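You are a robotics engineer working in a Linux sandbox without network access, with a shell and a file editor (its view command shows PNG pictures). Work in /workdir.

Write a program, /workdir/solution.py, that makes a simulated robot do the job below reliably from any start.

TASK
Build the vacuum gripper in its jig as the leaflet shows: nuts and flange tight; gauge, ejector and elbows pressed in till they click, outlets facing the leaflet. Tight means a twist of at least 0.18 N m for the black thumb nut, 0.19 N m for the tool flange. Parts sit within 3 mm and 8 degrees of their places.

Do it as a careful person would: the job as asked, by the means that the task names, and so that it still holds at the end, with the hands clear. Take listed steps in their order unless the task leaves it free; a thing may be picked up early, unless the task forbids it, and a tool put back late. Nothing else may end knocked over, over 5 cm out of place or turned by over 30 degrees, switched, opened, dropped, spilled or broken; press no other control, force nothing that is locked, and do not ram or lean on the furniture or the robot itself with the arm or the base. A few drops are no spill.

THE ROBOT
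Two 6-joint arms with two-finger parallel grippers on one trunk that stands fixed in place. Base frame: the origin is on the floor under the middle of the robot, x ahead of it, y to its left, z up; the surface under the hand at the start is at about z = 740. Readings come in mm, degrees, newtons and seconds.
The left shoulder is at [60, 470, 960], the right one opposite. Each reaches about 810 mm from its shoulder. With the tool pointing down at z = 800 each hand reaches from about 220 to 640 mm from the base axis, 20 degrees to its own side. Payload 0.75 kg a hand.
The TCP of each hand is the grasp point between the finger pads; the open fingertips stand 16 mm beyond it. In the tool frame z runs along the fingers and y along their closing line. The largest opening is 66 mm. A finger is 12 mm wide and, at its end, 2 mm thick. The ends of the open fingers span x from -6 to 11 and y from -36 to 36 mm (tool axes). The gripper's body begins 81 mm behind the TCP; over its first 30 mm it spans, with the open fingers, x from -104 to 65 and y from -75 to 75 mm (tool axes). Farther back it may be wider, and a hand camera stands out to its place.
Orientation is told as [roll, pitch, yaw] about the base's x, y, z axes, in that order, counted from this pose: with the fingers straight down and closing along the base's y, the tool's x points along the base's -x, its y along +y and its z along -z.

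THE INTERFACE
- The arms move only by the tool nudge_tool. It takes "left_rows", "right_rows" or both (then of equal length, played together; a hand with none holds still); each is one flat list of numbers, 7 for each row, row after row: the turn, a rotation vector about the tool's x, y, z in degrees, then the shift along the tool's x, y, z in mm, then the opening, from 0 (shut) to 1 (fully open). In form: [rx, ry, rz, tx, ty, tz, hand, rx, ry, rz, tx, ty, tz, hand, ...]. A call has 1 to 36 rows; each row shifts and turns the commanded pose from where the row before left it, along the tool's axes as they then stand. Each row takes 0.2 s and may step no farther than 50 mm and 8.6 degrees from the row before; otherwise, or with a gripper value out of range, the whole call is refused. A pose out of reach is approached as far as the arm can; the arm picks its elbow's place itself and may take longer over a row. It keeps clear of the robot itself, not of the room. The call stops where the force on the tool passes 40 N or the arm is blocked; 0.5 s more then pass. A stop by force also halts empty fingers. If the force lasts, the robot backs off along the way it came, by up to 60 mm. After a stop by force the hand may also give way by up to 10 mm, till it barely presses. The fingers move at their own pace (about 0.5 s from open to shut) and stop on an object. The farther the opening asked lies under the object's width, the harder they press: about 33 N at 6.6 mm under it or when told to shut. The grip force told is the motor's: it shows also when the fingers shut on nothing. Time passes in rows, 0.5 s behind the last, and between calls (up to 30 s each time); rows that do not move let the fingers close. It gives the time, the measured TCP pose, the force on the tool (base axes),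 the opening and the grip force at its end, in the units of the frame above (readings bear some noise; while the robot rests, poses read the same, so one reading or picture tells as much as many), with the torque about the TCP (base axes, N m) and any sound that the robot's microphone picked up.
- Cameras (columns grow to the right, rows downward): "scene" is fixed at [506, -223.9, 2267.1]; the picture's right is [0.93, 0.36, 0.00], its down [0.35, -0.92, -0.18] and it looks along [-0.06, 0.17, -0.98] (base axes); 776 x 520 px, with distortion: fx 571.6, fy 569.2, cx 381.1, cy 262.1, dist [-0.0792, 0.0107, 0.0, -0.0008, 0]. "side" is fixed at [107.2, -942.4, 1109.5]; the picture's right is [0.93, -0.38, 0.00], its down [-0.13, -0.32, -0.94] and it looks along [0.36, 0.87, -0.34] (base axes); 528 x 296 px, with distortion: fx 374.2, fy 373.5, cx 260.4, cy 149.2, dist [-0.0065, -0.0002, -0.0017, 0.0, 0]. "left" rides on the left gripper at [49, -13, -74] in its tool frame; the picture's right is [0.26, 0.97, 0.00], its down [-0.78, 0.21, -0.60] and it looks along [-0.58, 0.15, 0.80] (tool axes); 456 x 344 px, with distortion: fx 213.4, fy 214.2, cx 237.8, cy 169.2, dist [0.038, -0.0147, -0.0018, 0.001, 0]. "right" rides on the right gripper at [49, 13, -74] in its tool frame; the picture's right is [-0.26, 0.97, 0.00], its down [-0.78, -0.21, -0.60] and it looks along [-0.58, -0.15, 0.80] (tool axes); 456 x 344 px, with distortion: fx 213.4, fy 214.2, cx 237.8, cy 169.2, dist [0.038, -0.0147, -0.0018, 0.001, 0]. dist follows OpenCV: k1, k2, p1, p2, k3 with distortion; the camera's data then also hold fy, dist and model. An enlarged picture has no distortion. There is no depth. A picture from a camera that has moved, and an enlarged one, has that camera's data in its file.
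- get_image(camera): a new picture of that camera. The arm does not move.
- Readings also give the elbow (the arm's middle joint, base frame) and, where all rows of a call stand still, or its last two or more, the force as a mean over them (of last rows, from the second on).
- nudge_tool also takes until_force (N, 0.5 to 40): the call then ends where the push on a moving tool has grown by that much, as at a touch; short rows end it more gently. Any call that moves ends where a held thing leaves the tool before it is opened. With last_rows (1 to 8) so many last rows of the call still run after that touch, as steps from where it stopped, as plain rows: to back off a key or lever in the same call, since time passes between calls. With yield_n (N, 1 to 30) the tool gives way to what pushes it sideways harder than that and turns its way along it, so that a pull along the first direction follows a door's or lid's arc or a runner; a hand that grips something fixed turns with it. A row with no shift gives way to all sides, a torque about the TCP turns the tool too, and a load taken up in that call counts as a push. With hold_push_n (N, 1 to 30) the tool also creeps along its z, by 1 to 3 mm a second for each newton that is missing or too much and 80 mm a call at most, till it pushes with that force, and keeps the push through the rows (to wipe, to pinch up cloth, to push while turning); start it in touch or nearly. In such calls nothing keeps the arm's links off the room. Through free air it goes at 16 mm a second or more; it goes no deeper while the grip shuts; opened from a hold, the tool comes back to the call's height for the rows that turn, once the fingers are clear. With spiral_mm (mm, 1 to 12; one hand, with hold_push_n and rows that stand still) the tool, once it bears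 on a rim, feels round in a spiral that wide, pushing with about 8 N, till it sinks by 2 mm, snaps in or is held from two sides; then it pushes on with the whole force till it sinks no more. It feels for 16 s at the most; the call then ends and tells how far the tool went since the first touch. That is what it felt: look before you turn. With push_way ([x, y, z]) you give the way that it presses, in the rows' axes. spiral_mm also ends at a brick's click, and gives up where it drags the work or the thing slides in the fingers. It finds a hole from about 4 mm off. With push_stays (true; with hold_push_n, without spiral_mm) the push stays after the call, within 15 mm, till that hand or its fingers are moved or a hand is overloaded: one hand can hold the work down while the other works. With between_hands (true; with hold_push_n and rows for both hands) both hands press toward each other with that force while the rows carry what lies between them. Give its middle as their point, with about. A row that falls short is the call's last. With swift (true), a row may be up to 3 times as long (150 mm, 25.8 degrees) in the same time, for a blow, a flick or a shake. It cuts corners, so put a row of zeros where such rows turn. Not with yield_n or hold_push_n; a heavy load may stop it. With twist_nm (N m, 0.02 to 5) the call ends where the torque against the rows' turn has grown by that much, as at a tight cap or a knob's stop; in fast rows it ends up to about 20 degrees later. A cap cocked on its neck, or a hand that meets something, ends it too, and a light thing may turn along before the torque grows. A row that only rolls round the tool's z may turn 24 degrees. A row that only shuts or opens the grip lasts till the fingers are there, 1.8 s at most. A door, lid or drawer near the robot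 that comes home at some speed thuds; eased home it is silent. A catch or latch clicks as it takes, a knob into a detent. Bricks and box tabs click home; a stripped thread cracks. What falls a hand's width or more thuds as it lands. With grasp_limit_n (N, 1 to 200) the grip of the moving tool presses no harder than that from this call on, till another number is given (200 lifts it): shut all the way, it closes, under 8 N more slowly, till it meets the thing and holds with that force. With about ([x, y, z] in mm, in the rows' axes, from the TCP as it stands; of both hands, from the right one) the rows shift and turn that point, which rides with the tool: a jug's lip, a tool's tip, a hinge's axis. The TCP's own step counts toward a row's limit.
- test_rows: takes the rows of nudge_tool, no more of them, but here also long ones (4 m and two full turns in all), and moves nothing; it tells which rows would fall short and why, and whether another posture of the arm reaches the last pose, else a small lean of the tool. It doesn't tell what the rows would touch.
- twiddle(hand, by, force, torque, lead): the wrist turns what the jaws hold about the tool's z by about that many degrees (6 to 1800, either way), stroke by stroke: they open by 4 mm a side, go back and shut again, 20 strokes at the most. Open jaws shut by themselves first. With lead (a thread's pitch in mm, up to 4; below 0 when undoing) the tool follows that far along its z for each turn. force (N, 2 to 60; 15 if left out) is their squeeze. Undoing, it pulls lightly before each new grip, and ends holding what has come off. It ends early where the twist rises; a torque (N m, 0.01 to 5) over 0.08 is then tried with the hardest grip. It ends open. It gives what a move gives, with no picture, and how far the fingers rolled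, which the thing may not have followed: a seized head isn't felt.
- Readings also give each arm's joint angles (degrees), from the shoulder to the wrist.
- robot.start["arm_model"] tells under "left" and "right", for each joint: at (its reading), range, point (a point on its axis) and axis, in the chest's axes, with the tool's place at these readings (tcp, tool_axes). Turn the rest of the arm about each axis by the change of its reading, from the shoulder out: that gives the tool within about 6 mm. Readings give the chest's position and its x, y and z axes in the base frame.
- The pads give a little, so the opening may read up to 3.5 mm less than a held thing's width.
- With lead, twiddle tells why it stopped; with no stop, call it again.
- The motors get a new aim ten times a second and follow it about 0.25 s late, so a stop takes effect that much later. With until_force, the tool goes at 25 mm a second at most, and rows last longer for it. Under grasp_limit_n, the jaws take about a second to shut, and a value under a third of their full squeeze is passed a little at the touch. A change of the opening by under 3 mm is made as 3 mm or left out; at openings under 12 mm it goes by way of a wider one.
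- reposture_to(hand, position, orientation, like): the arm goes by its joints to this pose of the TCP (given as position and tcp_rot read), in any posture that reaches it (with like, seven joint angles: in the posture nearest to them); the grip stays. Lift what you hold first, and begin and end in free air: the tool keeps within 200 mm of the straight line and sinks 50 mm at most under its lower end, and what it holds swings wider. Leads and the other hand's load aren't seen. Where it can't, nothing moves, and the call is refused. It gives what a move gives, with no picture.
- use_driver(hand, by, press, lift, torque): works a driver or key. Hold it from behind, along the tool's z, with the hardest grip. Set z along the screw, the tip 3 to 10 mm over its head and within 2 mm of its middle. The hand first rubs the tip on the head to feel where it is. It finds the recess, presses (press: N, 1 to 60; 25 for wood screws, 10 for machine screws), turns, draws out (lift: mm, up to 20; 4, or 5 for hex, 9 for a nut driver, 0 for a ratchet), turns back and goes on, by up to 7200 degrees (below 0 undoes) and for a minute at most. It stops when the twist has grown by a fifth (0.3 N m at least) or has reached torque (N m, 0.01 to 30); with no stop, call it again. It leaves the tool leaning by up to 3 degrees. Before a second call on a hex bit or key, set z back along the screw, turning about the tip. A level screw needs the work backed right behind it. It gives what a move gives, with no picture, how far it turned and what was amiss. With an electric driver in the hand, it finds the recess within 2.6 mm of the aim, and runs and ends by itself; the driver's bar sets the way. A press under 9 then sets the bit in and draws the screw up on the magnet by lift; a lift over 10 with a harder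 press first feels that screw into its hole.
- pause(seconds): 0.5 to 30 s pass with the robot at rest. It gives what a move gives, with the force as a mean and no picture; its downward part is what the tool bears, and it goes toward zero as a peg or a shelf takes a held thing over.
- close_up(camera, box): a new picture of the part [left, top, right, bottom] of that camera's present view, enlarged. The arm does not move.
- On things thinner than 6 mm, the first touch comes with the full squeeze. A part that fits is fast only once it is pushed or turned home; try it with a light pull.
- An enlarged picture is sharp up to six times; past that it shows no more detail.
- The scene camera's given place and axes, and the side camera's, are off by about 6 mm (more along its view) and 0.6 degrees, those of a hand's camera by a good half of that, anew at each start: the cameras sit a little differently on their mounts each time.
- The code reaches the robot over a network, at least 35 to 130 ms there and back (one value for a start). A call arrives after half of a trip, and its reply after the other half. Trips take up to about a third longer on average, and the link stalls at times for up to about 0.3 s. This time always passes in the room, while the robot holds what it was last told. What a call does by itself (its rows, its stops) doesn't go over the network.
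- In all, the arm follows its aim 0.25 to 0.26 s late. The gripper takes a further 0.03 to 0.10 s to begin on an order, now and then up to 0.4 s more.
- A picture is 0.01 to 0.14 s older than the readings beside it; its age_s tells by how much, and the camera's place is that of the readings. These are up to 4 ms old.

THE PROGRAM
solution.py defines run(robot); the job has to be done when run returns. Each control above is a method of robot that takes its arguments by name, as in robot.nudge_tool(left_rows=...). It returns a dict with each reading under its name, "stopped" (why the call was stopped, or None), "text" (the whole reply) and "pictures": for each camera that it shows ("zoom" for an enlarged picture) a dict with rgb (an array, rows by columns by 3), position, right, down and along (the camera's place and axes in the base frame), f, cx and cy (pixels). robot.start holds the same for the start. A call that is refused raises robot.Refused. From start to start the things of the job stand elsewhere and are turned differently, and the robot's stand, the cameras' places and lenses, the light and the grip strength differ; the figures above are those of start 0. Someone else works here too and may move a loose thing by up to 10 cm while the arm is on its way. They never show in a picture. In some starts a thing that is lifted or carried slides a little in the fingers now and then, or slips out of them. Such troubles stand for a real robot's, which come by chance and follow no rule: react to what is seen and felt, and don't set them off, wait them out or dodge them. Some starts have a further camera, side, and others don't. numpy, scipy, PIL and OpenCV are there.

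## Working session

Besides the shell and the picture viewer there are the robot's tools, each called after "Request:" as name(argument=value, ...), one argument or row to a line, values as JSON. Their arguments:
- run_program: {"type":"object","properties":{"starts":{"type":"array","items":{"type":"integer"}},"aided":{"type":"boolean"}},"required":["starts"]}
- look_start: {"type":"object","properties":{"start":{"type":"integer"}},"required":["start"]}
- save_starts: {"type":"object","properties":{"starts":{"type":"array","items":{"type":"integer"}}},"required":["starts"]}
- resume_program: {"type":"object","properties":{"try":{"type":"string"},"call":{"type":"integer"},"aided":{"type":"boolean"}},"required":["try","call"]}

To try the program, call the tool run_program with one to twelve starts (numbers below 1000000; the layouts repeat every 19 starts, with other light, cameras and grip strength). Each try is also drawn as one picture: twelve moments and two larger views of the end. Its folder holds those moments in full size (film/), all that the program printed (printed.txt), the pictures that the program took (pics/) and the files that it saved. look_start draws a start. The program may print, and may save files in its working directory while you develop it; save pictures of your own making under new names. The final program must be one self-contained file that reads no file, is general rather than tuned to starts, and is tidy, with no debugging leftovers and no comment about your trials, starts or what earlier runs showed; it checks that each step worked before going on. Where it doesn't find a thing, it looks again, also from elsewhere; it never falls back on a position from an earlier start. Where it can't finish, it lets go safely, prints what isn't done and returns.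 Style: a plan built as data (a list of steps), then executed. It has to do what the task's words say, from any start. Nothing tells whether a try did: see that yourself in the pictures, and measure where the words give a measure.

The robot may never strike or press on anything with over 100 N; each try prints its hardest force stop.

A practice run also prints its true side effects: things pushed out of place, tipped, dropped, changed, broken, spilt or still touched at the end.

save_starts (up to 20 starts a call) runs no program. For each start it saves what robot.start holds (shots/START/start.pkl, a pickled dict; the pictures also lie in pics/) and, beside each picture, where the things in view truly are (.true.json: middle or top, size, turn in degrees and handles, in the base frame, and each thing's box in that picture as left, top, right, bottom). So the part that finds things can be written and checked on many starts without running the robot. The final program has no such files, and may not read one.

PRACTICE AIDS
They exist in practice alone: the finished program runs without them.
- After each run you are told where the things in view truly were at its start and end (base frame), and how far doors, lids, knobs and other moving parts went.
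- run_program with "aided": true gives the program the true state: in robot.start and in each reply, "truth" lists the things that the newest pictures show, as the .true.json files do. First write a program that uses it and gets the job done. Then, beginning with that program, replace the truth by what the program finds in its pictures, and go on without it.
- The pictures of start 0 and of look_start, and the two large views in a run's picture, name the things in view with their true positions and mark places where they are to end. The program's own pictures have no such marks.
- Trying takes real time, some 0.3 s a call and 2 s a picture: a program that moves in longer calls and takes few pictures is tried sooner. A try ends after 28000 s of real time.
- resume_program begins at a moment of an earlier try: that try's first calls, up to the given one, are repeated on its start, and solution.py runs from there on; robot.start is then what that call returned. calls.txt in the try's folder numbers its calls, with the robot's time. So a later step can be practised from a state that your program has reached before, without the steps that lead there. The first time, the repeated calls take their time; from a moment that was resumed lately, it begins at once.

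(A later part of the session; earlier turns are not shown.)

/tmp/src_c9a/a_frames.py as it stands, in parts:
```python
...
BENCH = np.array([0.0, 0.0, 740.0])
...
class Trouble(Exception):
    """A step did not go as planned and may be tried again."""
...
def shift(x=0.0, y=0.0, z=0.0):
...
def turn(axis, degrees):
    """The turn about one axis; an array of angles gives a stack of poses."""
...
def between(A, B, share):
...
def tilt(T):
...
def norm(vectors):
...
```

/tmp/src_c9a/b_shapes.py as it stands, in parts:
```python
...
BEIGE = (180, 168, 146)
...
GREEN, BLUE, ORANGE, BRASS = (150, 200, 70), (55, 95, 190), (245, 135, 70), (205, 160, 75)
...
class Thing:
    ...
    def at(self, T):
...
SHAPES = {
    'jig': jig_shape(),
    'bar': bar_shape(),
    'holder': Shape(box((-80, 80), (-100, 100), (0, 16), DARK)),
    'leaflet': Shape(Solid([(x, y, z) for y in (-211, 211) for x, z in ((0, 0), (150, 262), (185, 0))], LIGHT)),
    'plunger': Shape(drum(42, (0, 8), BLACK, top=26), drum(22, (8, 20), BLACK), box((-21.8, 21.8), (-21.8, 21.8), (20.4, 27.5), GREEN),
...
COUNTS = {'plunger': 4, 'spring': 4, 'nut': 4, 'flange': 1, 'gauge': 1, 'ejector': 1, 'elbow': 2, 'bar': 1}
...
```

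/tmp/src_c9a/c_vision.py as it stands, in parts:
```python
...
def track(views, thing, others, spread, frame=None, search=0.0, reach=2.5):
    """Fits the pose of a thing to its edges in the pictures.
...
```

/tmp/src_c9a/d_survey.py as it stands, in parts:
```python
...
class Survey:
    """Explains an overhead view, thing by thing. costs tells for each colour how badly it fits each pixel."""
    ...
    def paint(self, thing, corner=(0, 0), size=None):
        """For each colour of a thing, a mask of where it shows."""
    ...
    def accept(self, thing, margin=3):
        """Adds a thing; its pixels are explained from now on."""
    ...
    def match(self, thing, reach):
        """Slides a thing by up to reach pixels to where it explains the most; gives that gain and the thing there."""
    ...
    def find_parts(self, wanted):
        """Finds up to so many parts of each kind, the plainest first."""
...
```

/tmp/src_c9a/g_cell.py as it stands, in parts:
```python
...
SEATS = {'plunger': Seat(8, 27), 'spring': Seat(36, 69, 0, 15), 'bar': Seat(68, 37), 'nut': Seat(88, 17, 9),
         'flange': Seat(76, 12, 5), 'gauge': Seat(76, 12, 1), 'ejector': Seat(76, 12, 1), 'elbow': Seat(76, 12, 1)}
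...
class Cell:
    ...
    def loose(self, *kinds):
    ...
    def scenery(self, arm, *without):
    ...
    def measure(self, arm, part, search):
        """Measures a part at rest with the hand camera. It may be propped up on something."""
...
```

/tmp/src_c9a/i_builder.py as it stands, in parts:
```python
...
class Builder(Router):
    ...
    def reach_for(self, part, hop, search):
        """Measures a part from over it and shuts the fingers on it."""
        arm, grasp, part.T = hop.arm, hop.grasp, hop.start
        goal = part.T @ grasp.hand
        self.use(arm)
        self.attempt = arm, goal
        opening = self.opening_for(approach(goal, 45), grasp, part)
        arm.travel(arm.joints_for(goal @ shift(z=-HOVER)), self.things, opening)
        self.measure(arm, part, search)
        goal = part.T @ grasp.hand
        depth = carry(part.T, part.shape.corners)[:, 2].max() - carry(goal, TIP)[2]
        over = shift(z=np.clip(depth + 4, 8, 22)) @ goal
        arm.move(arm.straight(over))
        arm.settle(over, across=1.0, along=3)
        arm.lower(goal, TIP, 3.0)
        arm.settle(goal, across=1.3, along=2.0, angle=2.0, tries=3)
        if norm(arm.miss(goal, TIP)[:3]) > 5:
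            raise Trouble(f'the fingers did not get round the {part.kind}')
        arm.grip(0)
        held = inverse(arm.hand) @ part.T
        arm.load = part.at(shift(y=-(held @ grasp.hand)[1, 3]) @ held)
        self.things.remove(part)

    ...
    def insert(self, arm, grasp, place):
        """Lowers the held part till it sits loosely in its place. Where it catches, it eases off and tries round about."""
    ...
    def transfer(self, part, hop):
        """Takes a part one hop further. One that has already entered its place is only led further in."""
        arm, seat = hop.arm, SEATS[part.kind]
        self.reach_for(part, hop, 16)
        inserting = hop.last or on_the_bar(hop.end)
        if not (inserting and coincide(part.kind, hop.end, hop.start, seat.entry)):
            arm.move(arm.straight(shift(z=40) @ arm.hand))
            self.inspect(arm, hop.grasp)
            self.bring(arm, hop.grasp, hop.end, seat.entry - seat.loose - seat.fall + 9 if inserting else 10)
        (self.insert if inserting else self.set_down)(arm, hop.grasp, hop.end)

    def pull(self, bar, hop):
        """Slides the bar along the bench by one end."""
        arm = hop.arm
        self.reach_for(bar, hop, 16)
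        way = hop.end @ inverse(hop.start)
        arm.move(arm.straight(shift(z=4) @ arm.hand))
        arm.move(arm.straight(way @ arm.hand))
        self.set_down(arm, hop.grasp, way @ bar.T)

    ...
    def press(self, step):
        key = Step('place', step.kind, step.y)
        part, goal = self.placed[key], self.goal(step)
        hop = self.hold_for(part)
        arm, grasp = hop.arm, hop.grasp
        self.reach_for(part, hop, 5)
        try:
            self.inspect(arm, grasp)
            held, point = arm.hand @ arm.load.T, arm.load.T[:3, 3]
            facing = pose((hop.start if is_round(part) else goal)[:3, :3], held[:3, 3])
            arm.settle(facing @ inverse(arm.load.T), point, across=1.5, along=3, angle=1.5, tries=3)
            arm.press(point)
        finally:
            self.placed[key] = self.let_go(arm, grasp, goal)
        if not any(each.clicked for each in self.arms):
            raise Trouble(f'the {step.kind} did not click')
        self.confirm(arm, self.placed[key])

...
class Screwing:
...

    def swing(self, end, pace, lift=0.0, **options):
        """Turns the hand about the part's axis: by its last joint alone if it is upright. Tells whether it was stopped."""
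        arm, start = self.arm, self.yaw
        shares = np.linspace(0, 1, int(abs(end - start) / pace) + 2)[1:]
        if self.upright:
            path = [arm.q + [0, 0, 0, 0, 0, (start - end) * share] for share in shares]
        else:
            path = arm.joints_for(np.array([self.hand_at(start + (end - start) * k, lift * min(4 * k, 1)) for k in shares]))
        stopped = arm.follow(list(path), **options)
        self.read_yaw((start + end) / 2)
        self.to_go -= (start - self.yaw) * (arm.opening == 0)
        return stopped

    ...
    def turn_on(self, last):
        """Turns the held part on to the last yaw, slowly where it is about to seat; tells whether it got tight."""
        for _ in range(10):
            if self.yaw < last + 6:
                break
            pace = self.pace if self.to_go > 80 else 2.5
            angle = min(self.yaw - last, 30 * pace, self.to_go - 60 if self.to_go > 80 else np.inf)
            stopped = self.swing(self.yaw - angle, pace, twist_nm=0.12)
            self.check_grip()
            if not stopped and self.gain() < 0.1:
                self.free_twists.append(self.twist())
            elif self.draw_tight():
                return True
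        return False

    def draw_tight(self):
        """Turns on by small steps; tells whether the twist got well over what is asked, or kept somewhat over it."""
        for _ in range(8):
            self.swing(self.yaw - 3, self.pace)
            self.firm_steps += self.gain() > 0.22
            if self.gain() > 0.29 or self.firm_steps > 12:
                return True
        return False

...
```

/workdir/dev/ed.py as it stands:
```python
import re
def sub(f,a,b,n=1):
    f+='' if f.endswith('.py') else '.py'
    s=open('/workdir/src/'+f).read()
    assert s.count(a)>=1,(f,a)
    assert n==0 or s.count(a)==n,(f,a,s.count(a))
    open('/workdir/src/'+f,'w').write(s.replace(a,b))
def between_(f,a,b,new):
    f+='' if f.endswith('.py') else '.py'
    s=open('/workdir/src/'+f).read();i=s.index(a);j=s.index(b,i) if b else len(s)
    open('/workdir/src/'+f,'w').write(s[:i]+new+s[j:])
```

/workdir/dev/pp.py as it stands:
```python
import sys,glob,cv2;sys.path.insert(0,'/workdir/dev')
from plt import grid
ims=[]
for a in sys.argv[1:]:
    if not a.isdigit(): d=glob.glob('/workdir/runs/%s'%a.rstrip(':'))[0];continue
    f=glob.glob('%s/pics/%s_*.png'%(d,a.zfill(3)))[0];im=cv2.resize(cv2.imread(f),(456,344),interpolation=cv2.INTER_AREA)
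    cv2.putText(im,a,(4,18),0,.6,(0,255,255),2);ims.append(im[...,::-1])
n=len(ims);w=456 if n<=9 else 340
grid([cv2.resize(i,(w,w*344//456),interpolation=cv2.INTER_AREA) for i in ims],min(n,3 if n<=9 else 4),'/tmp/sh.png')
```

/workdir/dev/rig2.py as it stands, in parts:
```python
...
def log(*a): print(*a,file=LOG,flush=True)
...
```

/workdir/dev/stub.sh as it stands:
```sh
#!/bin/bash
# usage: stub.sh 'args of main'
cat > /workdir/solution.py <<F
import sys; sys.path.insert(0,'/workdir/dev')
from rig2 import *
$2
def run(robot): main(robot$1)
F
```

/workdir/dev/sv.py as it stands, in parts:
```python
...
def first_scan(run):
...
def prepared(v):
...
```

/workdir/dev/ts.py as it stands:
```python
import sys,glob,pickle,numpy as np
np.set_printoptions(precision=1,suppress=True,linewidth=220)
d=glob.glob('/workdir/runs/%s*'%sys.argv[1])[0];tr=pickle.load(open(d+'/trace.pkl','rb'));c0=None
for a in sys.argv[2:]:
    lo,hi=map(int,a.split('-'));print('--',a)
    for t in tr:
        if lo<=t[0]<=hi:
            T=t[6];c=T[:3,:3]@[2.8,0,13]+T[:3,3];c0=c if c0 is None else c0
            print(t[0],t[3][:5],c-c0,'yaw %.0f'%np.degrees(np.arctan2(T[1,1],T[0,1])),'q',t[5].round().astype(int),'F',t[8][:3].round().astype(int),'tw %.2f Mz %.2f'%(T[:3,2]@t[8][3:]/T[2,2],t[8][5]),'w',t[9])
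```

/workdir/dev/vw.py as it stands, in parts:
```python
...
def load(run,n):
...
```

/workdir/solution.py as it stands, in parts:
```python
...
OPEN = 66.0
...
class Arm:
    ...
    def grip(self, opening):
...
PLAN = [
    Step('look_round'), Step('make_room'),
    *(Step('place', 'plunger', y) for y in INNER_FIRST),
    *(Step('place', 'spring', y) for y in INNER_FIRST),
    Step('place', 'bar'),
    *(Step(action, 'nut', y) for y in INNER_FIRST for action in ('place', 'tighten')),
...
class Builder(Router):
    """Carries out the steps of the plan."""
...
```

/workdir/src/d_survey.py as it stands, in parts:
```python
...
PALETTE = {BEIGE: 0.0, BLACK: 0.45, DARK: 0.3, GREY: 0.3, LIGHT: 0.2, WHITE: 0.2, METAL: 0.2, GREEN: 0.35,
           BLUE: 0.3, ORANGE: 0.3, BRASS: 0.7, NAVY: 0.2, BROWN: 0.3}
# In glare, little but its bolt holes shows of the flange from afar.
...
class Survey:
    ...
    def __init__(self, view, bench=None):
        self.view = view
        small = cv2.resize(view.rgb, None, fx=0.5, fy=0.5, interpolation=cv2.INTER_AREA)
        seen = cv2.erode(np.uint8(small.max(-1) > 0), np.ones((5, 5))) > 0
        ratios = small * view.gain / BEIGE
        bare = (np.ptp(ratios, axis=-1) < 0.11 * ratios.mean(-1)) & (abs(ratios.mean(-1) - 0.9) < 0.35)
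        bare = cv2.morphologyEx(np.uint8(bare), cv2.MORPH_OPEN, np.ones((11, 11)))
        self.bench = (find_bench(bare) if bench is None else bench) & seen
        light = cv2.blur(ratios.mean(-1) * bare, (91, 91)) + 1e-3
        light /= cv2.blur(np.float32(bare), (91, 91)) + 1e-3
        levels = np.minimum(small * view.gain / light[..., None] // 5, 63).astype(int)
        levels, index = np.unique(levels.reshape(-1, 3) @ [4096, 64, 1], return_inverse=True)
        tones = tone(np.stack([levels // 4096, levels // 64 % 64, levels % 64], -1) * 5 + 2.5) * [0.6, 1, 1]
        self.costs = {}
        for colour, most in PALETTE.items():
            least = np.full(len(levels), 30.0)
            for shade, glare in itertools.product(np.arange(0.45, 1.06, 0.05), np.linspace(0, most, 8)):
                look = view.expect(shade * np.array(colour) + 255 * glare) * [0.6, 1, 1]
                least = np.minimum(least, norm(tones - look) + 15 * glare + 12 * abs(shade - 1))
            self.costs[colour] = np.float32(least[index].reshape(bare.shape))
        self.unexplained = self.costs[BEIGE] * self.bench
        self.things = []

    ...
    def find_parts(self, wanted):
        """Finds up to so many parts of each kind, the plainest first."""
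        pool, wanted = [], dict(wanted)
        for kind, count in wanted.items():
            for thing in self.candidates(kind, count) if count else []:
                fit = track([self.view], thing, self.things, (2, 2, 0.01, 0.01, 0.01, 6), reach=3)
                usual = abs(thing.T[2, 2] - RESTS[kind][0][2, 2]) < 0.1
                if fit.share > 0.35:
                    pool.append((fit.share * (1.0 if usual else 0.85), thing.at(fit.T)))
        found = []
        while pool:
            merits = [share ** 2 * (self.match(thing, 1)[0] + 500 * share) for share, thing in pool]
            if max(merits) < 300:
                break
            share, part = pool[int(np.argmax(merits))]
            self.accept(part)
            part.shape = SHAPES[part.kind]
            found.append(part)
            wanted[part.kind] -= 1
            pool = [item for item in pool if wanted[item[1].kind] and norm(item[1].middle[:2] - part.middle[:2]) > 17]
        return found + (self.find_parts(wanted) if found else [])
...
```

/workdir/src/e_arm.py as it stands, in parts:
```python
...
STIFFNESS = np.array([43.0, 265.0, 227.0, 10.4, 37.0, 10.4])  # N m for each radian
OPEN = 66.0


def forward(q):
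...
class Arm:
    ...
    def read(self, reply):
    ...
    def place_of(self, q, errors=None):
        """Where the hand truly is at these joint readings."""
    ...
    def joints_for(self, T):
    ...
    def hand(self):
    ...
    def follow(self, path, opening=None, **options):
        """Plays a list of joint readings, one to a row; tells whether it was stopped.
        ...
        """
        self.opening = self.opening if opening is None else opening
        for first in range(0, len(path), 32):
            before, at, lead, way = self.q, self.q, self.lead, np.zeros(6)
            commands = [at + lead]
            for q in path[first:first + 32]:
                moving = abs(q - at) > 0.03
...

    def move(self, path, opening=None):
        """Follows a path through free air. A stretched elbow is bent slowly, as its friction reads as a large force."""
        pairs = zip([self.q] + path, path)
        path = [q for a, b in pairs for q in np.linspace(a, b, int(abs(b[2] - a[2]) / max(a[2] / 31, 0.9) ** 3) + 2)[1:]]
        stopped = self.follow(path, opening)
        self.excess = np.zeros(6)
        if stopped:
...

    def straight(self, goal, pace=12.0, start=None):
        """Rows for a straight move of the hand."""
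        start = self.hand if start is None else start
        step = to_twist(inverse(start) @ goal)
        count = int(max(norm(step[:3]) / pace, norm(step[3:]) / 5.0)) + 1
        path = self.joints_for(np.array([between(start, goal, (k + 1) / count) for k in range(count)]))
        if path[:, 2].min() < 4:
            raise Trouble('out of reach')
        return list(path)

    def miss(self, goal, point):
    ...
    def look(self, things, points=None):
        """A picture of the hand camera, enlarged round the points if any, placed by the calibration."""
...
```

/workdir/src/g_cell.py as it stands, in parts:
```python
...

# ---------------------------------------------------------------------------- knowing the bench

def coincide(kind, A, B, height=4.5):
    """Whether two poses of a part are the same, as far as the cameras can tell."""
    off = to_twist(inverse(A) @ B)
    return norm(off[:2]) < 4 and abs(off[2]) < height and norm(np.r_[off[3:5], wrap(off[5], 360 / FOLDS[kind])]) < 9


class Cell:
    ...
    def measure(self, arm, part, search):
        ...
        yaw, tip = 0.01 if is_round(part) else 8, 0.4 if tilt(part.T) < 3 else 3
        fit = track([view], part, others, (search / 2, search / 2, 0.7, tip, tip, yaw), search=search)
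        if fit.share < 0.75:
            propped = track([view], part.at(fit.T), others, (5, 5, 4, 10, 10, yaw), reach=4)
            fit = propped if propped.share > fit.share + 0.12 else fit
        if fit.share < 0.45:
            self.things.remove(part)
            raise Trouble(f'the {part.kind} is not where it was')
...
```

View /tmp/a.png

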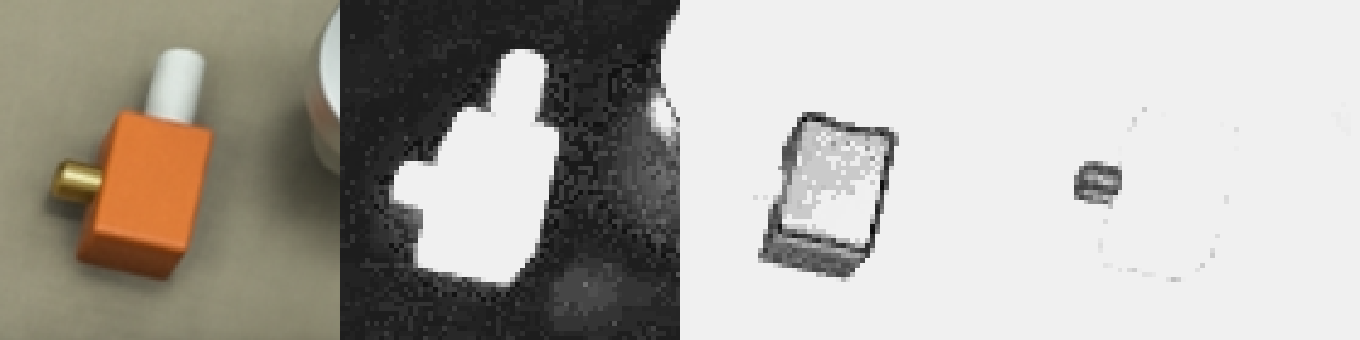

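```bash
cd /workdir; cat > dev/reg.py <<'E'
import sys;sys.path.insert(0,'/workdir/dev')
from sv import *
import dv
# usage: reg.py tag part(0/1)
runs=sorted(os.path.basename(r) for r in glob.glob('/workdir/runs/03[678]_start*')+glob.glob('/workdir/runs/04*_start*') if glob.glob(r+'/pics/010_zoom.png'))
out={}
for run in runs[int(sys.argv[2])::2]:
    f='/tmp/reg/%s.pkl'%run
    if not os.path.exists(f):
        v=first_scan(run);s=prepared(v);os.makedirs('/tmp/reg',exist_ok=True);pickle.dump((v,[(t.kind,t.T) for t in s.things]),open(f,'wb'))
    v,known=pickle.load(open(f,'rb'));s=Survey(v)
    for k,T in known: s.accept(Thing(k,SHAPES[k],T),15 if k=='leaflet' else 7)
    w=dict(COUNTS);w.pop('bar');u=s.unexplained.copy();P=s.find_parts(w);s.unexplained=u
    out[run]=[(p.kind,p.T,track([v],p,[o for o in s.things if o is not p],(1,1,.01,.01,.01,2)).share,s.match(p,0)[0]/sum(m.sum() for m in s.paint(p).values())) for p in P]
pickle.dump(out,open('/tmp/reg/out_%s_%s.pkl'%tuple(sys.argv[1:3]),'wb'))
E
cat > dev/regc.py <<'E'
import sys;sys.path.insert(0,'/workdir/dev')
from sv import *
L=lambda tag:{k:v for i in(0,1) for k,v in pickle.load(open('/tmp/reg/out_%s_%d.pkl'%(tag,i),'rb')).items()}
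A,B=L(sys.argv[1]),L(sys.argv[2])
for tag,R in zip(sys.argv[1:],(A,B)):
    print(tag,len(R),'missing',{k:17-len(v) for k,v in R.items() if len(v)!=17})
    for kind in COUNTS:
        x=np.array([p[2:] for v in R.values() for p in v if p[0]==kind])
        if len(x): print('  %-8s share'%kind,np.percentile(x[:,0],[0,5,50]).round(2),'gain/px',np.percentile(x[:,1],[0,5,50]).round(1))
for run in A:
    for k,T,sh,g in B[run]:
        if not any(k==a[0] and norm(a[1][:3,3]-T[:3,3])<2.5 and a[1][:3,2]@T[:3,2]>.98 for a in A[run]): print('differs',run,k,T[:3,3].round(),round(tilt(T)),'%.2f'%sh,[(a[1][:3,3].round(),round(a[2],2)) for a in A[run] if a[0]==k and norm(a[1][:3,3]-T[:3,3])<70])
E
time (python3 dev/reg.py old 0 & python3 dev/reg.py old 1; wait); python3 dev/regc.py old old | head -9
```

```text
old 36 missing {'037_start138': 1}
  plunger  share [0.77 0.84 0.93] gain/px [12.6 13.7 15.5]
  spring   share [0.82 0.87 0.94] gain/px [11.5 12.7 15.2]
  nut      share [0.83 0.87 0.95] gain/px [1.8 4.7 9.7]
  flange   share [0.5  0.61 0.78] gain/px [ 0.9  6.8 13.9]
  gauge    share [0.58 0.64 1.  ] gain/px [10.5 12.  16.5]
  ejector  share [0.55 0.79 0.9 ] gain/px [ 5.7  8.6 15.4]
  elbow    share [0.45 0.59 0.74] gain/px [ 8.  10.4 15. ]
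old 36 missing {'037_start138': 1}
real	3m34.634s
user	6m58.909s
sys	0m3.908s
```

```bash
cd /workdir; python3 - <<'E'
import sys;sys.path.insert(0,'/workdir/dev')
from sv import *
R={k:v for i in(0,1) for k,v in pickle.load(open('/tmp/reg/out_old_%d.pkl'%i,'rb')).items()};D={}
print([p[0] for p in R['037_start138']])
for run,P in R.items():
    view,known=pickle.load(open('/tmp/reg/%s.pkl'%run,'rb'))
    small=cv2.resize(view.rgb,None,fx=.5,fy=.5,interpolation=cv2.INTER_AREA);ratios=small*view.gain/BEIGE
    bare=(np.ptp(ratios,axis=-1)<0.11*ratios.mean(-1))&(abs(ratios.mean(-1)-0.9)<0.35);bare=cv2.morphologyEx(np.uint8(bare),cv2.MORPH_OPEN,np.ones((11,11)))
    light=(cv2.blur(ratios.mean(-1)*bare,(91,91))+1e-3)/(cv2.blur(np.float32(bare),(91,91))+1e-3);n=small*view.gain/light[...,None]
    s=Survey.__new__(Survey);s.view=view;s.bench=bare
    for k,T,*_ in P:
        for c,m in s.paint(Thing(k,SHAPES[k],T)).items():
            m=cv2.erode(np.uint8(m),np.ones((3,3)))>0
            if m.sum()>25:
                px=n[m];px=px[px.sum(1)>=np.median(px.sum(1))];D.setdefault((k,c),[]).append(np.median(px,0))
for (k,c),v in D.items():
    v=np.array(v);A=np.c_[c,[255]*3];print(k,c,len(v),'lum pct',np.percentile(v.mean(1)/np.mean(c),[0,10,50,90,100]).round(2),'median',np.median(v,0).round())
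    if np.ptp(c)>30:
        x=np.linalg.lstsq(A,v.T,rcond=None)[0];print('     shade',np.percentile(x[0],[0,10,50,90,100]).round(2),'glare',np.percentile(x[1],[0,10,50,90,100]).round(2),'res',(v-(A@x).T).mean(0).round(),(v-(A@x).T).std(0).round())
E
```

```text
['plunger', 'plunger', 'plunger', 'plunger', 'ejector', 'nut', 'spring', 'spring', 'spring', 'spring', 'elbow', 'elbow', 'nut', 'nut', 'nut', 'flange']
plunger (35, 35, 35) 49 lum pct [0.53 0.78 1.01 1.24 1.41] median [36. 35. 36.]
plunger (150, 200, 70) 144 lum pct [1.06 1.09 1.16 1.26 1.35] median [175. 218.  94.]
     shade [0.65 0.79 0.95 1.06 1.11] glare [-0.01  0.03  0.11  0.25  0.33] res [ 3. -2. -1.] [2. 1. 1.]
plunger (150, 152, 156) 144 lum pct [0.66 0.7  0.77 0.85 1.16] median [119. 138.  99.]
gauge (55, 95, 190) 34 lum pct [0.73 0.81 0.88 1.22 1.35] median [ 64.  87. 151.]
     shade [0.37 0.57 0.66 0.75 1.  ] glare [0.05 0.07 0.12 0.18 0.27] res [ 0. -1.  0.] [1. 1. 0.]
gauge (240, 242, 248) 31 lum pct [0.89 0.93 1.08 1.18 1.28] median [261. 260. 262.]
ejector (205, 160, 75) 25 lum pct [0.83 1.05 1.26 1.44 1.64] median [220. 200. 139.]
     shade [0.25 0.47 0.64 0.84 0.96] glare [0.04 0.19 0.36 0.5  0.52] res [-2.  3. -1.] [2. 3. 1.]
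ejector (245, 135, 70) 36 lum pct [0.94 1.05 1.14 1.29 1.35] median [261. 160. 106.]
     shade [0.41 0.61 0.84 1.08 1.19] glare [-0.06  0.01  0.2   0.34  0.49] res [-0.  0. -0.] [2. 5. 3.]
ejector (240, 242, 248) 36 lum pct [0.85 0.89 1.05 1.11 1.11] median [258. 253. 259.]
elbow (205, 160, 75) 54 lum pct [0.87 1.02 1.28 1.6  1.81] median [220. 201. 143.]
     shade [0.2  0.47 0.67 0.81 1.01] glare [0.05 0.17 0.36 0.55 0.65] res [-3.  4. -1.] [2. 3. 1.]
elbow (150, 152, 156) 72 lum pct [1.11 1.14 1.2  1.24 1.33] median [178. 181. 189.]
spring (55, 95, 190) 144 lum pct [0.75 0.81 0.98 1.15 1.29] median [ 64.  97. 171.]
     shade [0.58 0.66 0.79 0.88 0.94] glare [0.03 0.05 0.08 0.13 0.19] res [ 0. -0.  0.] [1. 1. 0.]
spring (20, 35, 90) 144 lum pct [0.57 0.62 0.84 1.15 1.85] median [21. 35. 67.]
     shade [-0.11 -0.01  0.63  0.75  0.85] glare [-0.    0.01  0.04  0.17  0.36] res [-1.  2. -0.] [1. 2. 0.]
nut (35, 35, 35) 144 lum pct [2.08 2.32 2.67 3.03 3.4 ] median [92. 92. 95.]
nut (70, 50, 15) 135 lum pct [0.91 1.2  1.71 2.22 2.44] median [93. 79. 61.]
     shade [0.32 0.39 0.59 1.13 1.39] glare [-0.02  0.01  0.2   0.3   0.33] res [ 1. -1.  0.] [1. 1. 0.]
flange (225, 225, 222) 36 lum pct [0.95 1.   1.16 1.32 1.41] median [264. 257. 264.]
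gauge (205, 160, 75) 4 lum pct [1.1  1.11 1.32 1.54 1.55] median [251. 213. 117.]
     shade [0.91 0.93 1.01 1.07 1.09] glare [0.09 0.1  0.17 0.28 0.3 ] res [-4.  6. -2.] [2. 3. 1.]
```

```bash
cd /workdir; python3 - <<'E'
import sys; sys.path.insert(0,'dev')
from ed import *
sub('b_shapes','(245, 135, 70)','(250, 130, 58)')
sub('d_survey','BLUE: 0.3, ORANGE: 0.3,','BLUE: 0.3, ORANGE: 0.5,')
sub('d_survey','''            least = np.full(len(levels), 30.0)
            for shade, glare in itertools.product(np.arange(0.45, 1.06, 0.05), np.linspace(0, most, 8)):''','''            least, shades = np.full(len(levels), 30.0), np.arange(0.45, 1.21 if np.ptp(colour) > 100 else 1.06, 0.05)
            for shade, glare in itertools.product(shades, np.linspace(0, most, 10)):''')
sub('d_survey','''                fit = track([self.view], thing, self.things, (2, 2, 0.01, 0.01, 0.01, 6), reach=3)
''','''                fit = track([self.view], thing, self.things, (2, 2, 0.01, 0.01, 0.01, 6), search=5, reach=3)
''')
E
time (python3 dev/reg.py n1 0 & python3 dev/reg.py n1 1; wait); python3 dev/regc.py old n1 | tail -n +9
```

```text
n1 36 missing {'037_start138': 1}
  plunger  share [0.79 0.85 0.93] gain/px [12.9 13.8 15.7]
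  spring   share [0.83 0.86 0.93] gain/px [11.6 12.8 15.3]
  nut      share [0.83 0.86 0.94] gain/px [ 2.1  4.9 10. ]
  flange   share [0.51 0.62 0.78] gain/px [ 0.8  6.8 13.8]
  gauge    share [0.58 0.64 1.  ] gain/px [11.4 12.3 16.5]
  ejector  share [0.73 0.83 0.91] gain/px [ 7.4  9.1 14.8]
  elbow    share [0.48 0.6  0.74] gain/px [ 8.1 10.4 15.1]
differs 038_start203 ejector [ 681. -308.   10.] 90 0.85 [(array([ 667., -359.,   10.]), np.float64(0.55))]
differs 038_start192 elbow [ 381. -171.    9.] 90 0.57 [(array([ 384., -171.,    9.]), np.float64(0.45))]
real	3m35.987s
user	7m3.932s
sys	0m3.065s
```

```bash
cd /workdir; cat > /tmp/tw2.py <<'E'
import sys;sys.path.insert(0,'/workdir/dev')
from sv import *
TW=shift(z=26)@turn('x',180)@shift(z=-26)
for d in sorted(glob.glob('/workdir/runs/03[67]_start*')):
    if not os.path.exists(d+'/ck23.pkl'): continue
    b,c0=pickle.load(open(d+'/ck23.pkl','rb'));tr=pickle.load(open(d+'/trace.pkl','rb'));out=[]
    hops=[l.split() for l in open(d+'/out.txt') if l.startswith('  hop') and ' ejector ' in l]
    h=[h for h in hops if int(h[1][1:])>=c0][0];arm=b.arms[h[3]=='right'];part=b.loose('ejector')[0]
    t=[t for t in tr if t[0]>c0 and t[1]==h[3]];t=[a for a,n in zip(t,t[1:]) if n[0]>a[0]+1][0];arm.q=t[5];arm.width=t[9]
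    told=arm.place_of(arm.q,np.zeros(17))@arm.told_mount
    fs=[f for f in glob.glob(d+'/pics/*_zoom.json') if norm(json.load(open(f))['position']-BENCH-told[:3,3])<2]
    if not fs: print(d[-3:],'no pic');continue
    class R:
        def close_up(s,**k):
            f=min(fs,key=lambda f:abs(int(os.path.basename(f).split('_')[0])-t[0]));p=json.load(open(f));p['rgb']=cv2.imread(f[:-4]+'png')[...,::-1].copy();p['position']=np.array(p['position']);return {'pictures':{'zoom':p}}
    arm.robot=R();view=arm.look(b.scenery(arm),[part.middle]);others=b.scenery(arm,part)
    for T in (part.T,part.T@TW):
        fit=track([view],part.at(T),others,(8,8,.7,3,3,8),search=16);tw=track([view],part.at(fit.T@TW),others,(2,2,.7,3,3,3))
        out.append('%.2f/%d -> twin %.2f/%d'%(fit.share,fit.count,tw.share,tw.count))
    print(d[-3:],'right:',out[0],'  wrong:',out[1],flush=True)
E
python3 /tmp/tw2.py
```

```text
115 right: 0.79/281 -> twin 0.57/242   wrong: 0.57/246 -> twin 0.80/265
118 right: 0.98/218 -> twin 0.61/231   wrong: 0.61/233 -> twin 0.97/218
119 right: 0.80/265 -> twin 0.45/308   wrong: 0.52/307 -> twin 0.73/270
120 right: 0.79/270 -> twin 0.48/309   wrong: 0.49/309 -> twin 0.78/271
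121 right: 0.84/227 -> twin 0.56/281   wrong: 0.56/280 -> twin 0.85/231
124 right: 0.84/233 -> twin 0.55/282   wrong: 0.50/283 -> twin 0.84/233
126 right: 0.86/255 -> twin 0.55/278   wrong: 0.50/282 -> twin 0.87/255
128 right: 0.91/240 -> twin 0.52/229   wrong: 0.55/236 -> twin 0.92/241
129 right: 0.82/232 -> twin 0.51/283   wrong: 0.54/282 -> twin 0.81/234
131 right: 0.95/269 -> twin 0.52/270   wrong: 0.54/271 -> twin 0.95/269
132 right: 0.79/263 -> twin 0.61/239   wrong: 0.59/240 -> twin 0.79/263
133 right: 0.90/272 -> twin 0.55/269   wrong: 0.53/269 -> twin 0.90/271
135 right: 0.73/265 -> twin 0.55/284   wrong: 0.55/284 -> twin 0.86/234
136 right: 0.85/244 -> twin 0.53/267   wrong: 0.49/281 -> twin 0.86/245
138 right: 0.84/230 -> twin 0.54/276   wrong: 0.56/276 -> twin 0.84/230
139 right: 0.86/237 -> twin 0.53/283   wrong: 0.53/283 -> twin 0.85/237
140 right: 0.83/272 -> twin 0.61/253   wrong: 0.60/255 -> twin 0.84/270
141 right: 0.83/234 -> twin 0.55/284   wrong: 0.52/297 -> twin 0.84/234
142 right: 0.81/223 -> twin 0.51/291   wrong: 0.53/291 -> twin 0.83/223
144 right: 0.73/267 -> twin 0.52/307   wrong: 0.52/307 -> twin 0.74/267
146 right: 0.92/241 -> twin 0.66/231   wrong: 0.66/231 -> twin 0.92/241
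148 right: 0.74/250 -> twin 0.54/284   wrong: 0.47/295 -> twin 0.78/241
149 right: 0.89/230 -> twin 0.53/239   wrong: 0.51/251 -> twin 0.88/230
```

```bash
cd /workdir; cat > dev/cs.py <<'E'
import sys
# calls before each survey of a standalone try
d='/workdir/runs/%s/'%sys.argv[1];L=[l.split() for l in open(d+'calls.txt')];n=int(sys.argv[2])
for i in range(30,len(L)-6):
    if all(l[3]=='close_up' for l in L[i:i+6]) and L[i-1][3]!='close_up':
        print('survey at',L[i][0],':',' '.join('%s:%.1f%s'%(b[0],float(b[1])-float(a[1]),'' if b[3]=='nudge_tool' else b[3][0]) for a,b in zip(L[i-n-1:i],L[i-n:i])))
E
python3 dev/cs.py 038_start196 28; python3 dev/cs.py 038_start207 22; ls runs/038_start207/pics | grep png | sed 's/.png//' | sort -n | awk -F_ '$1>330 && $1<560' | tr '\n' ' ' | sed 's/_zoom/z/g; s/_left/L/g; s/_right/R/g'
```

```text
survey at 571 : 543:0.8 544:1.0 545:0.8 546:0.8 547:0.9 548:0.8 549:0.9 550:0.8 551:0.8 552:0.9 553:0.9 554:0.8 555:0.9 556:0.8 557:0.8 558:0.9 559:1.2 560:1.1 561:1.6 562:0.2g 563:0.2c 564:7.2 565:2.0 566:3.7 567:4.2 568:0.1c 569:7.2 570:2.4
survey at 933 : 905:6.8 906:0.8 907:0.9 908:0.8 909:0.9 910:1.0 911:8.9 912:0.8 913:6.6 914:0.9 915:0.8 916:1.0 917:0.8 918:0.8 919:1.1 920:6.8 921:1.1 922:6.6 923:0.9 924:0.8 925:0.8 926:0.9 927:0.8 928:1.4 929:1.4 930:1.0 931:7.2 932:5.1
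survey at 413 : 391:0.8 392:0.8 393:1.2 394:1.0 395:1.6 396:0.1g 397:0.2c 398:7.6 399:0.1c 400:1.4 401:0.7 402:0.9 403:0.7 404:0.8 405:0.8 406:0.8 407:1.0 408:2.1 409:1.2 410:1.1 411:7.0 412:1.3
survey at 487 : 465:0.8 466:0.8 467:1.1 468:1.0 469:2.0 470:0.1g 471:0.2c 472:7.4 473:2.2 474:0.1c 475:1.4 476:0.8 477:0.8 478:0.7 479:0.8 480:1.0 481:0.8 482:1.0 483:1.4 484:1.2 485:0.9 486:6.6
337z 340z 342R 371R 372z 378z 393z 395z 399L 433L 434z 437z 451z 452z 453z 454z 455z 456z 457z 458z 459z 460z 461z 466z 475z 477z 480L 510L 511z 514z 528z 529z 530z 531z 532z 533z 534z 535z 536z 537z 538z 541z 555z 557z 559L 
```

```bash
cd /workdir; python3 - <<'E'
import sys; sys.path.insert(0,'dev')
from ed import *
sub('e_arm','''        """
        self.opening = self.opening if opening is None else opening
        for first''','''        """
        if min(q[2] for q in path) < min(self.q[2], 4):
            raise Trouble('out of reach')
        self.opening = self.opening if opening is None else opening
        for first''')
sub('e_arm','''    def move(self, path, opening=None):
        """Follows a path through free air. A stretched elbow is bent slowly, as its friction reads as a large force."""
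        pairs = zip([self.q] + path, path)
        path = [q for a, b in pairs for q in np.linspace(a, b, int(abs(b[2] - a[2]) / max(a[2] / 31, 0.9) ** 3) + 2)[1:]]
        stopped = self.follow(path, opening)
''','''    def eased(self, path):
        """The path with more rows where a stretched elbow moves, as its friction then reads as a large force."""
        pairs = zip([self.q, *path], path)
        return [q for a, b in pairs for q in np.linspace(a, b, int(abs(b[2] - a[2]) / max(a[2] / 31, 0.9) ** 3) + 2)[1:]]

    def move(self, path, opening=None):
        """Follows a path through free air."""
        stopped = self.follow(self.eased(path), opening)
''')
sub('e_arm','''        path = self.joints_for(np.array([between(start, goal, (k + 1) / count) for k in range(count)]))
        if path[:, 2].min() < 4:
            raise Trouble('out of reach')
        return list(path)
''','''        return self.joints_for(np.array([between(start, goal, (k + 1) / count) for k in range(count)]))
''')
sub('e_arm','''    def straight(self, goal, pace=12.0, start=None):
        """Rows for a straight move of the hand."""
        start = self.hand if start is None else start
''','''    def straight(self, goal, pace=12.0):
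        """Rows for a straight move of the hand."""
        start = self.hand
''')
sub('i_builder','''    def swing(self, end, pace, lift=0.0, **options):''','''    def swing(self, end, pace, lift=0.0, rows=None, **options):''')
sub('i_builder','''        stopped = arm.follow(list(path), **options)
''','''        stopped = arm.follow(arm.eased(path)[:rows], **options)
''')
sub('i_builder','''            angle = min(self.yaw - last, 30 * pace, self.to_go - 60 if self.to_go > 80 else np.inf)
            stopped = self.swing(self.yaw - angle, pace, twist_nm=0.12)
''','''            angle = min(self.yaw - last, self.to_go - 60 if self.to_go > 80 else np.inf)
            stopped = self.swing(self.yaw - angle, pace, rows=ROWS_AT_ONCE, twist_nm=0.12)
''')
sub('i_builder','''            elif self.draw_tight():''','''            elif self.draw_tight(last - 24 * self.upright):''')
sub('i_builder','''    def draw_tight(self):
        """Turns on by small steps; tells whether the twist got well over what is asked, or kept somewhat over it."""
        for _ in range(8):
''','''    def draw_tight(self, last):
        """Turns on by small steps; tells whether the twist got well over what is asked, or kept somewhat over it."""
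        for _ in range(min(int((self.yaw - last) / 3), 8)):
''')
sub('e_arm','OPEN = 66.0\n','OPEN = 66.0\nROWS_AT_ONCE = 32\n')
sub('e_arm','range(0, len(path), 32):','range(0, len(path), ROWS_AT_ONCE):')
sub('e_arm','path[first:first + 32]:','path[first:first + ROWS_AT_ONCE]:')
E
grep -n "straight(" src/*.py | grep -c .; grep -n "start=" src/*.py; sed -n '/    def swing/,/^    def check_grip/p' src/i_builder.py
```

```text
12
    def swing(self, end, pace, lift=0.0, rows=None, **options):
        """Turns the hand about the part's axis: by its last joint alone if it is upright. Tells whether it was stopped."""
        arm, start = self.arm, self.yaw
        shares = np.linspace(0, 1, int(abs(end - start) / pace) + 2)[1:]
        if self.upright:
            path = [arm.q + [0, 0, 0, 0, 0, (start - end) * share] for share in shares]
        else:
            path = arm.joints_for(np.array([self.hand_at(start + (end - start) * k, lift * min(4 * k, 1)) for k in shares]))
        stopped = arm.follow(arm.eased(path)[:rows], **options)
        self.read_yaw((start + end) / 2)
        self.to_go -= (start - self.yaw) * (arm.opening == 0)
        return stopped

    def check_grip(self):
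```

```bash
cd /workdir; python3 - <<'E'
import sys; sys.path.insert(0,'dev')
from ed import *
sub('g_cell','''search=search)
        if fit.share < 0.75:
            propped''','''search=search)
        if part.kind == 'ejector':
            flipped = track([view], part.at(fit.T @ FLIP), others, (2, 2, 0.7, tip, tip, 3))
            fit = flipped if flipped.share > fit.share + 0.1 else fit
        if fit.share < 0.75:
            propped''')
sub('g_cell','''# ---------------------------------------------------------------------------- knowing the bench

''','''# ---------------------------------------------------------------------------- knowing the bench

# But for its stem, the ejector looks much the same after this turn.
FLIP = shift(z=26) @ turn('x', 180) @ shift(z=-26)


''')
sub('i_builder','''        """Measures a part from over it and shuts the fingers on it."""''','''        """Brings the open hand over a part and measures that."""''')
sub('i_builder','''        self.measure(arm, part, search)
        goal = part.T @ grasp.hand
''','''        self.measure(arm, part, search)

    def take(self, part, arm, grasp):
        """Shuts the fingers on a part that has just been measured."""
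        goal = part.T @ grasp.hand
''')
sub('i_builder','''        """Takes a part one hop further. One that has already entered its place is only led further in."""
        arm, seat = hop.arm, SEATS[part.kind]
        self.reach_for(part, hop, 16)
''','''        """Takes a part one hop further, unless it lies the other way round than was thought.

        One that has already entered its place is only led further in.
        """
        arm, seat = hop.arm, SEATS[part.kind]
        self.reach_for(part, hop, 16)
        if part.T[:3, 2] @ hop.start[:3, 2] < 0:
            return
        self.take(part, arm, hop.grasp)
''')
sub('i_builder','''        self.reach_for(bar, hop, 16)
''','''        self.reach_for(bar, hop, 16)
        self.take(bar, arm, hop.grasp)
''')
sub('i_builder','''        self.reach_for(part, hop, 5)
''','''        self.reach_for(part, hop, 5)
        self.take(part, arm, grasp)
''')
E
sed -n '/    def reach_for/,/^    def let_go/p' src/i_builder.py; grep -n "reach_for" dev/*.py | cut -c1-120
```

```text
    def reach_for(self, part, hop, search):
        """Brings the open hand over a part and measures that."""
        arm, grasp, part.T = hop.arm, hop.grasp, hop.start
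        goal = part.T @ grasp.hand
        self.use(arm)
        self.attempt = arm, goal
        opening = self.opening_for(approach(goal, 45), grasp, part)
        arm.travel(arm.joints_for(goal @ shift(z=-HOVER)), self.things, opening)
        self.measure(arm, part, search)

    def take(self, part, arm, grasp):
        """Shuts the fingers on a part that has just been measured."""
        goal = part.T @ grasp.hand
        depth = carry(part.T, part.shape.corners)[:, 2].max() - carry(goal, TIP)[2]
        over = shift(z=np.clip(depth + 4, 8, 22)) @ goal
        arm.move(arm.straight(over))
        arm.settle(over, across=1.0, along=3)
        arm.lower(goal, TIP, 3.0)
        arm.settle(goal, across=1.3, along=2.0, angle=2.0, tries=3)
        if norm(arm.miss(goal, TIP)[:3]) > 5:
            raise Trouble(f'the fingers did not get round the {part.kind}')
        arm.grip(0)
        held = inverse(arm.hand) @ part.T
        arm.load = part.at(shift(y=-(held @ grasp.hand)[1, 3]) @ held)
        self.things.remove(part)

    def let_go(self, arm, grasp, T):
dev/dry.py:28:    def reach_for(s,part,hop,search):
dev/dry.py:29:        s.robot.hold=hop.grasp.width-1.4;s.note.append('%s%d%s'%(hop.arm.side[0].upper(),lean(hop.start@ho
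```

```bash
cd /workdir; grep -h -B3 -A4 "gauge at +90 mm: the hand met" runs/031_start97/out.txt | cut -c1-260; grep -h -B6 -A3 "bar has moved" runs/037_start148/out.txt | cut -c1-260; grep -l -i "leaves\|left the\|slip" runs/03*/out.txt; python3 - <<'E'
import pickle,glob,numpy as np,re
np.set_printoptions(precision=1,suppress=True,linewidth=200)
for d in sorted(glob.glob('runs/03[67]_start*')):
    L=open(d+'/out.txt').read().splitlines();prev=None;out=[]
    for l in L:
        if l.startswith('  hop'): prev=None;kind=l.split()[2]
        if l.startswith('STEP'): prev=None
        if l.startswith('    held'):
            v=np.array(l[l.index('[')+1:l.index(']')].split(),float)
            if prev is not None and (np.abs(v-prev)[:3].max()>2.5 or np.abs(v-prev)[3:].max()>5): out.append((kind,(v-prev).round(1).tolist()))
            prev=v
    if out: print(d,out)
E
```

```text
    #120 inspect gauge 0.68 n290 [-0.3  0.1 -0.   0.2  0.5  0.9]
    held [-1.   0.6  0.8  0.6 -0.2 -0. ] w38.1
    [1277 nudge_tool] stopped in row 5 (right hand): the held thing left the tool; the commanded pose is now the measured one
!!! place the gauge at +90 mm: the hand met something ['bring', 'travel', 'move'] call 1277
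  survey c1293 jig(421,44) hol(446,-301) lea(778,10) gau(618,-248) eje(576,-412/90) elb(520,-133/89) elb(467,-532/90)
  hop c1293 gauge right g8 lean 45/45 from [ 619. -248.    0.] to [422. 135.  77.] yaw -150
    #121 measure gauge 0.84 n231 [-1.4  1.  -0.   0.  -0.2 -0. ]
    lower c1305 n3 reach_for left -1.8 [-0.7 -0.7  1.8  0.  -0.1  0. ] F[-8.3 -4.4  4.3] M[ 0.01  0.05 -0.05] w54.1
  hop c506 bar left g2 lean 12/12 from [602. 300.   0.] to [457. 104.  68.] yaw 0
    #64 measure bar 1.00 n254 [-0.8  1.2  1.   0.   0.1  0. ]
    lower c517 n7 reach_for left -1.5 [ 0.3 -0.1  1.5 -0.5  0.1  0.2] F[3.  0.  1.5] M[ 0.11  0.08 -0.09] w53.8
    #65 inspect bar 0.07 n178 [-0.5 -0.5 -0.3  3.4 -0.9 -1.7]
    #66 inspect bar 0.30 n190 [  2.5  -2.  -15.7   5.9   7.5  -1.9]
    #67 inspect bar 0.29 n191 [ 0.1 -0.2  0.2  0.2 -0.1 -0.1]
!!! place the bar at +0 mm: the bar has moved in the fingers ['place', 'transfer', 'inspect'] call 520
    [521 nudge_tool] stopped in row 1 (left hand): the held thing left the tool; the commanded pose is now the measured one
  survey c536 jig(457,103) hol(483,-240) bar(593,302) lea(793,47) gau(339,-95) eje(296,-178/89) fla(646,-277) elb(408,-397/90) nut(637,-166) nut(348,-268) nut(309,-398) nut(352,-28) elb(576,-384/90)
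  hop c536 bar left g9 lean 12/12 from [593. 303.   0.] to [457. 104.  68.] yaw 0
runs/031_start97/out.txt
runs/036_start117/out.txt
runs/037_start148/out.txt
runs/036_start118 [('ejector', [0.2, 2.8, 0.8, 2.8, -0.1, -0.6]), ('elbow', [-0.4, 0.6, -0.3, 1.4, 0.7, 8.0])]
runs/036_start119 [('plunger', [-0.3, 0.4, -3.4, 0.4, 0.1, 0.1])]
runs/036_start124 [('plunger', [2.9, 1.8, -4.5, 1.2, -2.0, 0.0]), ('ejector', [-1.6, -0.2, -3.5, 0.2, 3.8, 0.5])]
runs/036_start126 [('elbow', [1.2, -2.7, 0.7, 0.0, -2.4, 1.1])]
runs/036_start128 [('nut', [-0.6, -0.2, -3.2, -0.1, 0.6, -0.1]), ('ejector', [0.1, -0.4, -3.5, -0.9, -0.4, 1.2])]
runs/036_start131 [('gauge', [-0.4, 0.3, -3.2, 0.1, 0.0, -0.2]), ('ejector', [0.0, -5.0, 0.2, -1.4, -0.2, -1.0])]
runs/036_start132 [('ejector', [-0.1, -5.4, 0.6, -3.6, 0.0, -0.4])]
runs/037_start136 [('spring', [0.7, 0.4, -3.9, 0.9, -2.4, -0.2]), ('nut', [3.1, -0.3, -0.9, 0.0, -0.5, 0.0]), ('flange', [0.6, -0.2, -6.4, -0.1, -1.4, -0.1])]
runs/037_start138 [('bar', [1.8, -0.1, -1.9, 0.0, -5.2, 0.0])]
runs/037_start139 [('flange', [5.6, -0.4, -0.4, 0.0, -5.1, -0.3])]
runs/037_start140 [('gauge', [0.3, 0.0, -3.2, 0.0, -0.2, 0.1]), ('ejector', [-0.2, -4.7, -2.6, -2.3, 0.4, 0.2])]
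runs/037_start141 [('gauge', [-1.5, 0.2, -3.3, 0.0, 2.6, -0.1]), ('gauge', [-1.3, -0.2, -4.0, -0.1, 1.4, 0.0])]
runs/037_start148 [('plunger', [0.7, 0.3, -22.2, -0.2, -0.3, -0.1]), ('ejector', [-0.3, 1.1, -4.2, 1.2, 0.9, 1.0])]
```

Request:
save_starts(
  starts=[133,136,138,140,191,208],
)

```text
shots/133: start.pkl, pics/000_scene.true.json, pics/000_right.true.json, pics/000_left.true.json, pics/000_side.true.json
shots/136: start.pkl, pics/000_scene.true.json, pics/000_right.true.json, pics/000_left.true.json, pics/000_side.true.json
shots/138: start.pkl, pics/000_scene.true.json, pics/000_right.true.json, pics/000_left.true.json, pics/000_side.true.json
shots/140: start.pkl, pics/000_scene.true.json, pics/000_right.true.json, pics/000_left.true.json, pics/000_side.true.json
shots/191: start.pkl, pics/000_scene.true.json, pics/000_right.true.json, pics/000_left.true.json, pics/000_side.true.json
shots/208: start.pkl, pics/000_scene.true.json, pics/000_right.true.json, pics/000_left.true.json, pics/000_side.true.json
```

```bash
cd /workdir; cat >> dev/rig2.py <<'E'
DROPS={};CUR=[None];DONE=set()
def which(robot):
    import glob
    for f in glob.glob('/workdir/shots/*/start.pkl'):
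        n=int(f.split('/')[-2])
        if n in DROPS and np.allclose(pickle.load(open(f,'rb'))['pictures']['scene']['position'],robot.start['pictures']['scene']['position']): return n
_bring=Builder.bring
def dbring(s,arm,grasp,goal,height):
    if 'n' not in DROPS: DROPS['n']=which(RB[0])
    i=CUR[0]
    if i in DROPS.get(DROPS['n'],()) and i not in DONE:
        DONE.add(i);rows=np.random.default_rng(i+DROPS['n']).integers(1,7)
        def mv(path,opening=None):
            del arm.move;arm.follow(path[:rows]);log('  DROP',arm.load.kind,'from',(arm.hand@arm.load.T)[:3,3].round(),'call',RB[0].calls)
            arm.grip(min(arm.width+20,OPEN));arm.grip(0);raise Trouble('dropped')
        arm.move=mv
    return _bring(s,arm,grasp,goal,height)
Builder.bring=dbring
_rp=dv.perform
def dperform(b,step): CUR[0]=PLAN.index(step);return _rp(b,step)
dv.perform=dperform
E
sed -i "s/s.note.append('%s%d%s'%(hop.arm/s.note.append('%s%d%s'%(hop.arm/" dev/dry.py
SEED=5 SHORT=1 timeout 500 python3 dev/dry.py 11 2>&1 | cut -c1-300
dev/stub.sh '' 'DROPS.update({133:(2,7,13,19,23),136:(3,5,11,21,25),138:(6,8,15,19,27),140:(7,9,11,17,21,23),191:(11,13,19,21,25),208:(4,10,19,21,23,27)})'; cat solution.py
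```

```text
11 hops 22 calls 828 cpu 53 m:[el 12.5R3>598,-417][el 11.5R25>378,-92] ba pull-299R12t[3.5R35t](28s) fl[1.2R33] ga[4.0R34] ej[6.8R34>469,-176P][0.2R0] el[1.8L34] el[6.5R34>469,-176P][0.1R0] s:
import sys; sys.path.insert(0,'/workdir/dev')
from rig2 import *
DROPS.update({133:(2,7,13,19,23),136:(3,5,11,21,25),138:(6,8,15,19,27),140:(7,9,11,17,21,23),191:(11,13,19,21,25),208:(4,10,19,21,23,27)})
def run(robot): main(robot)
```

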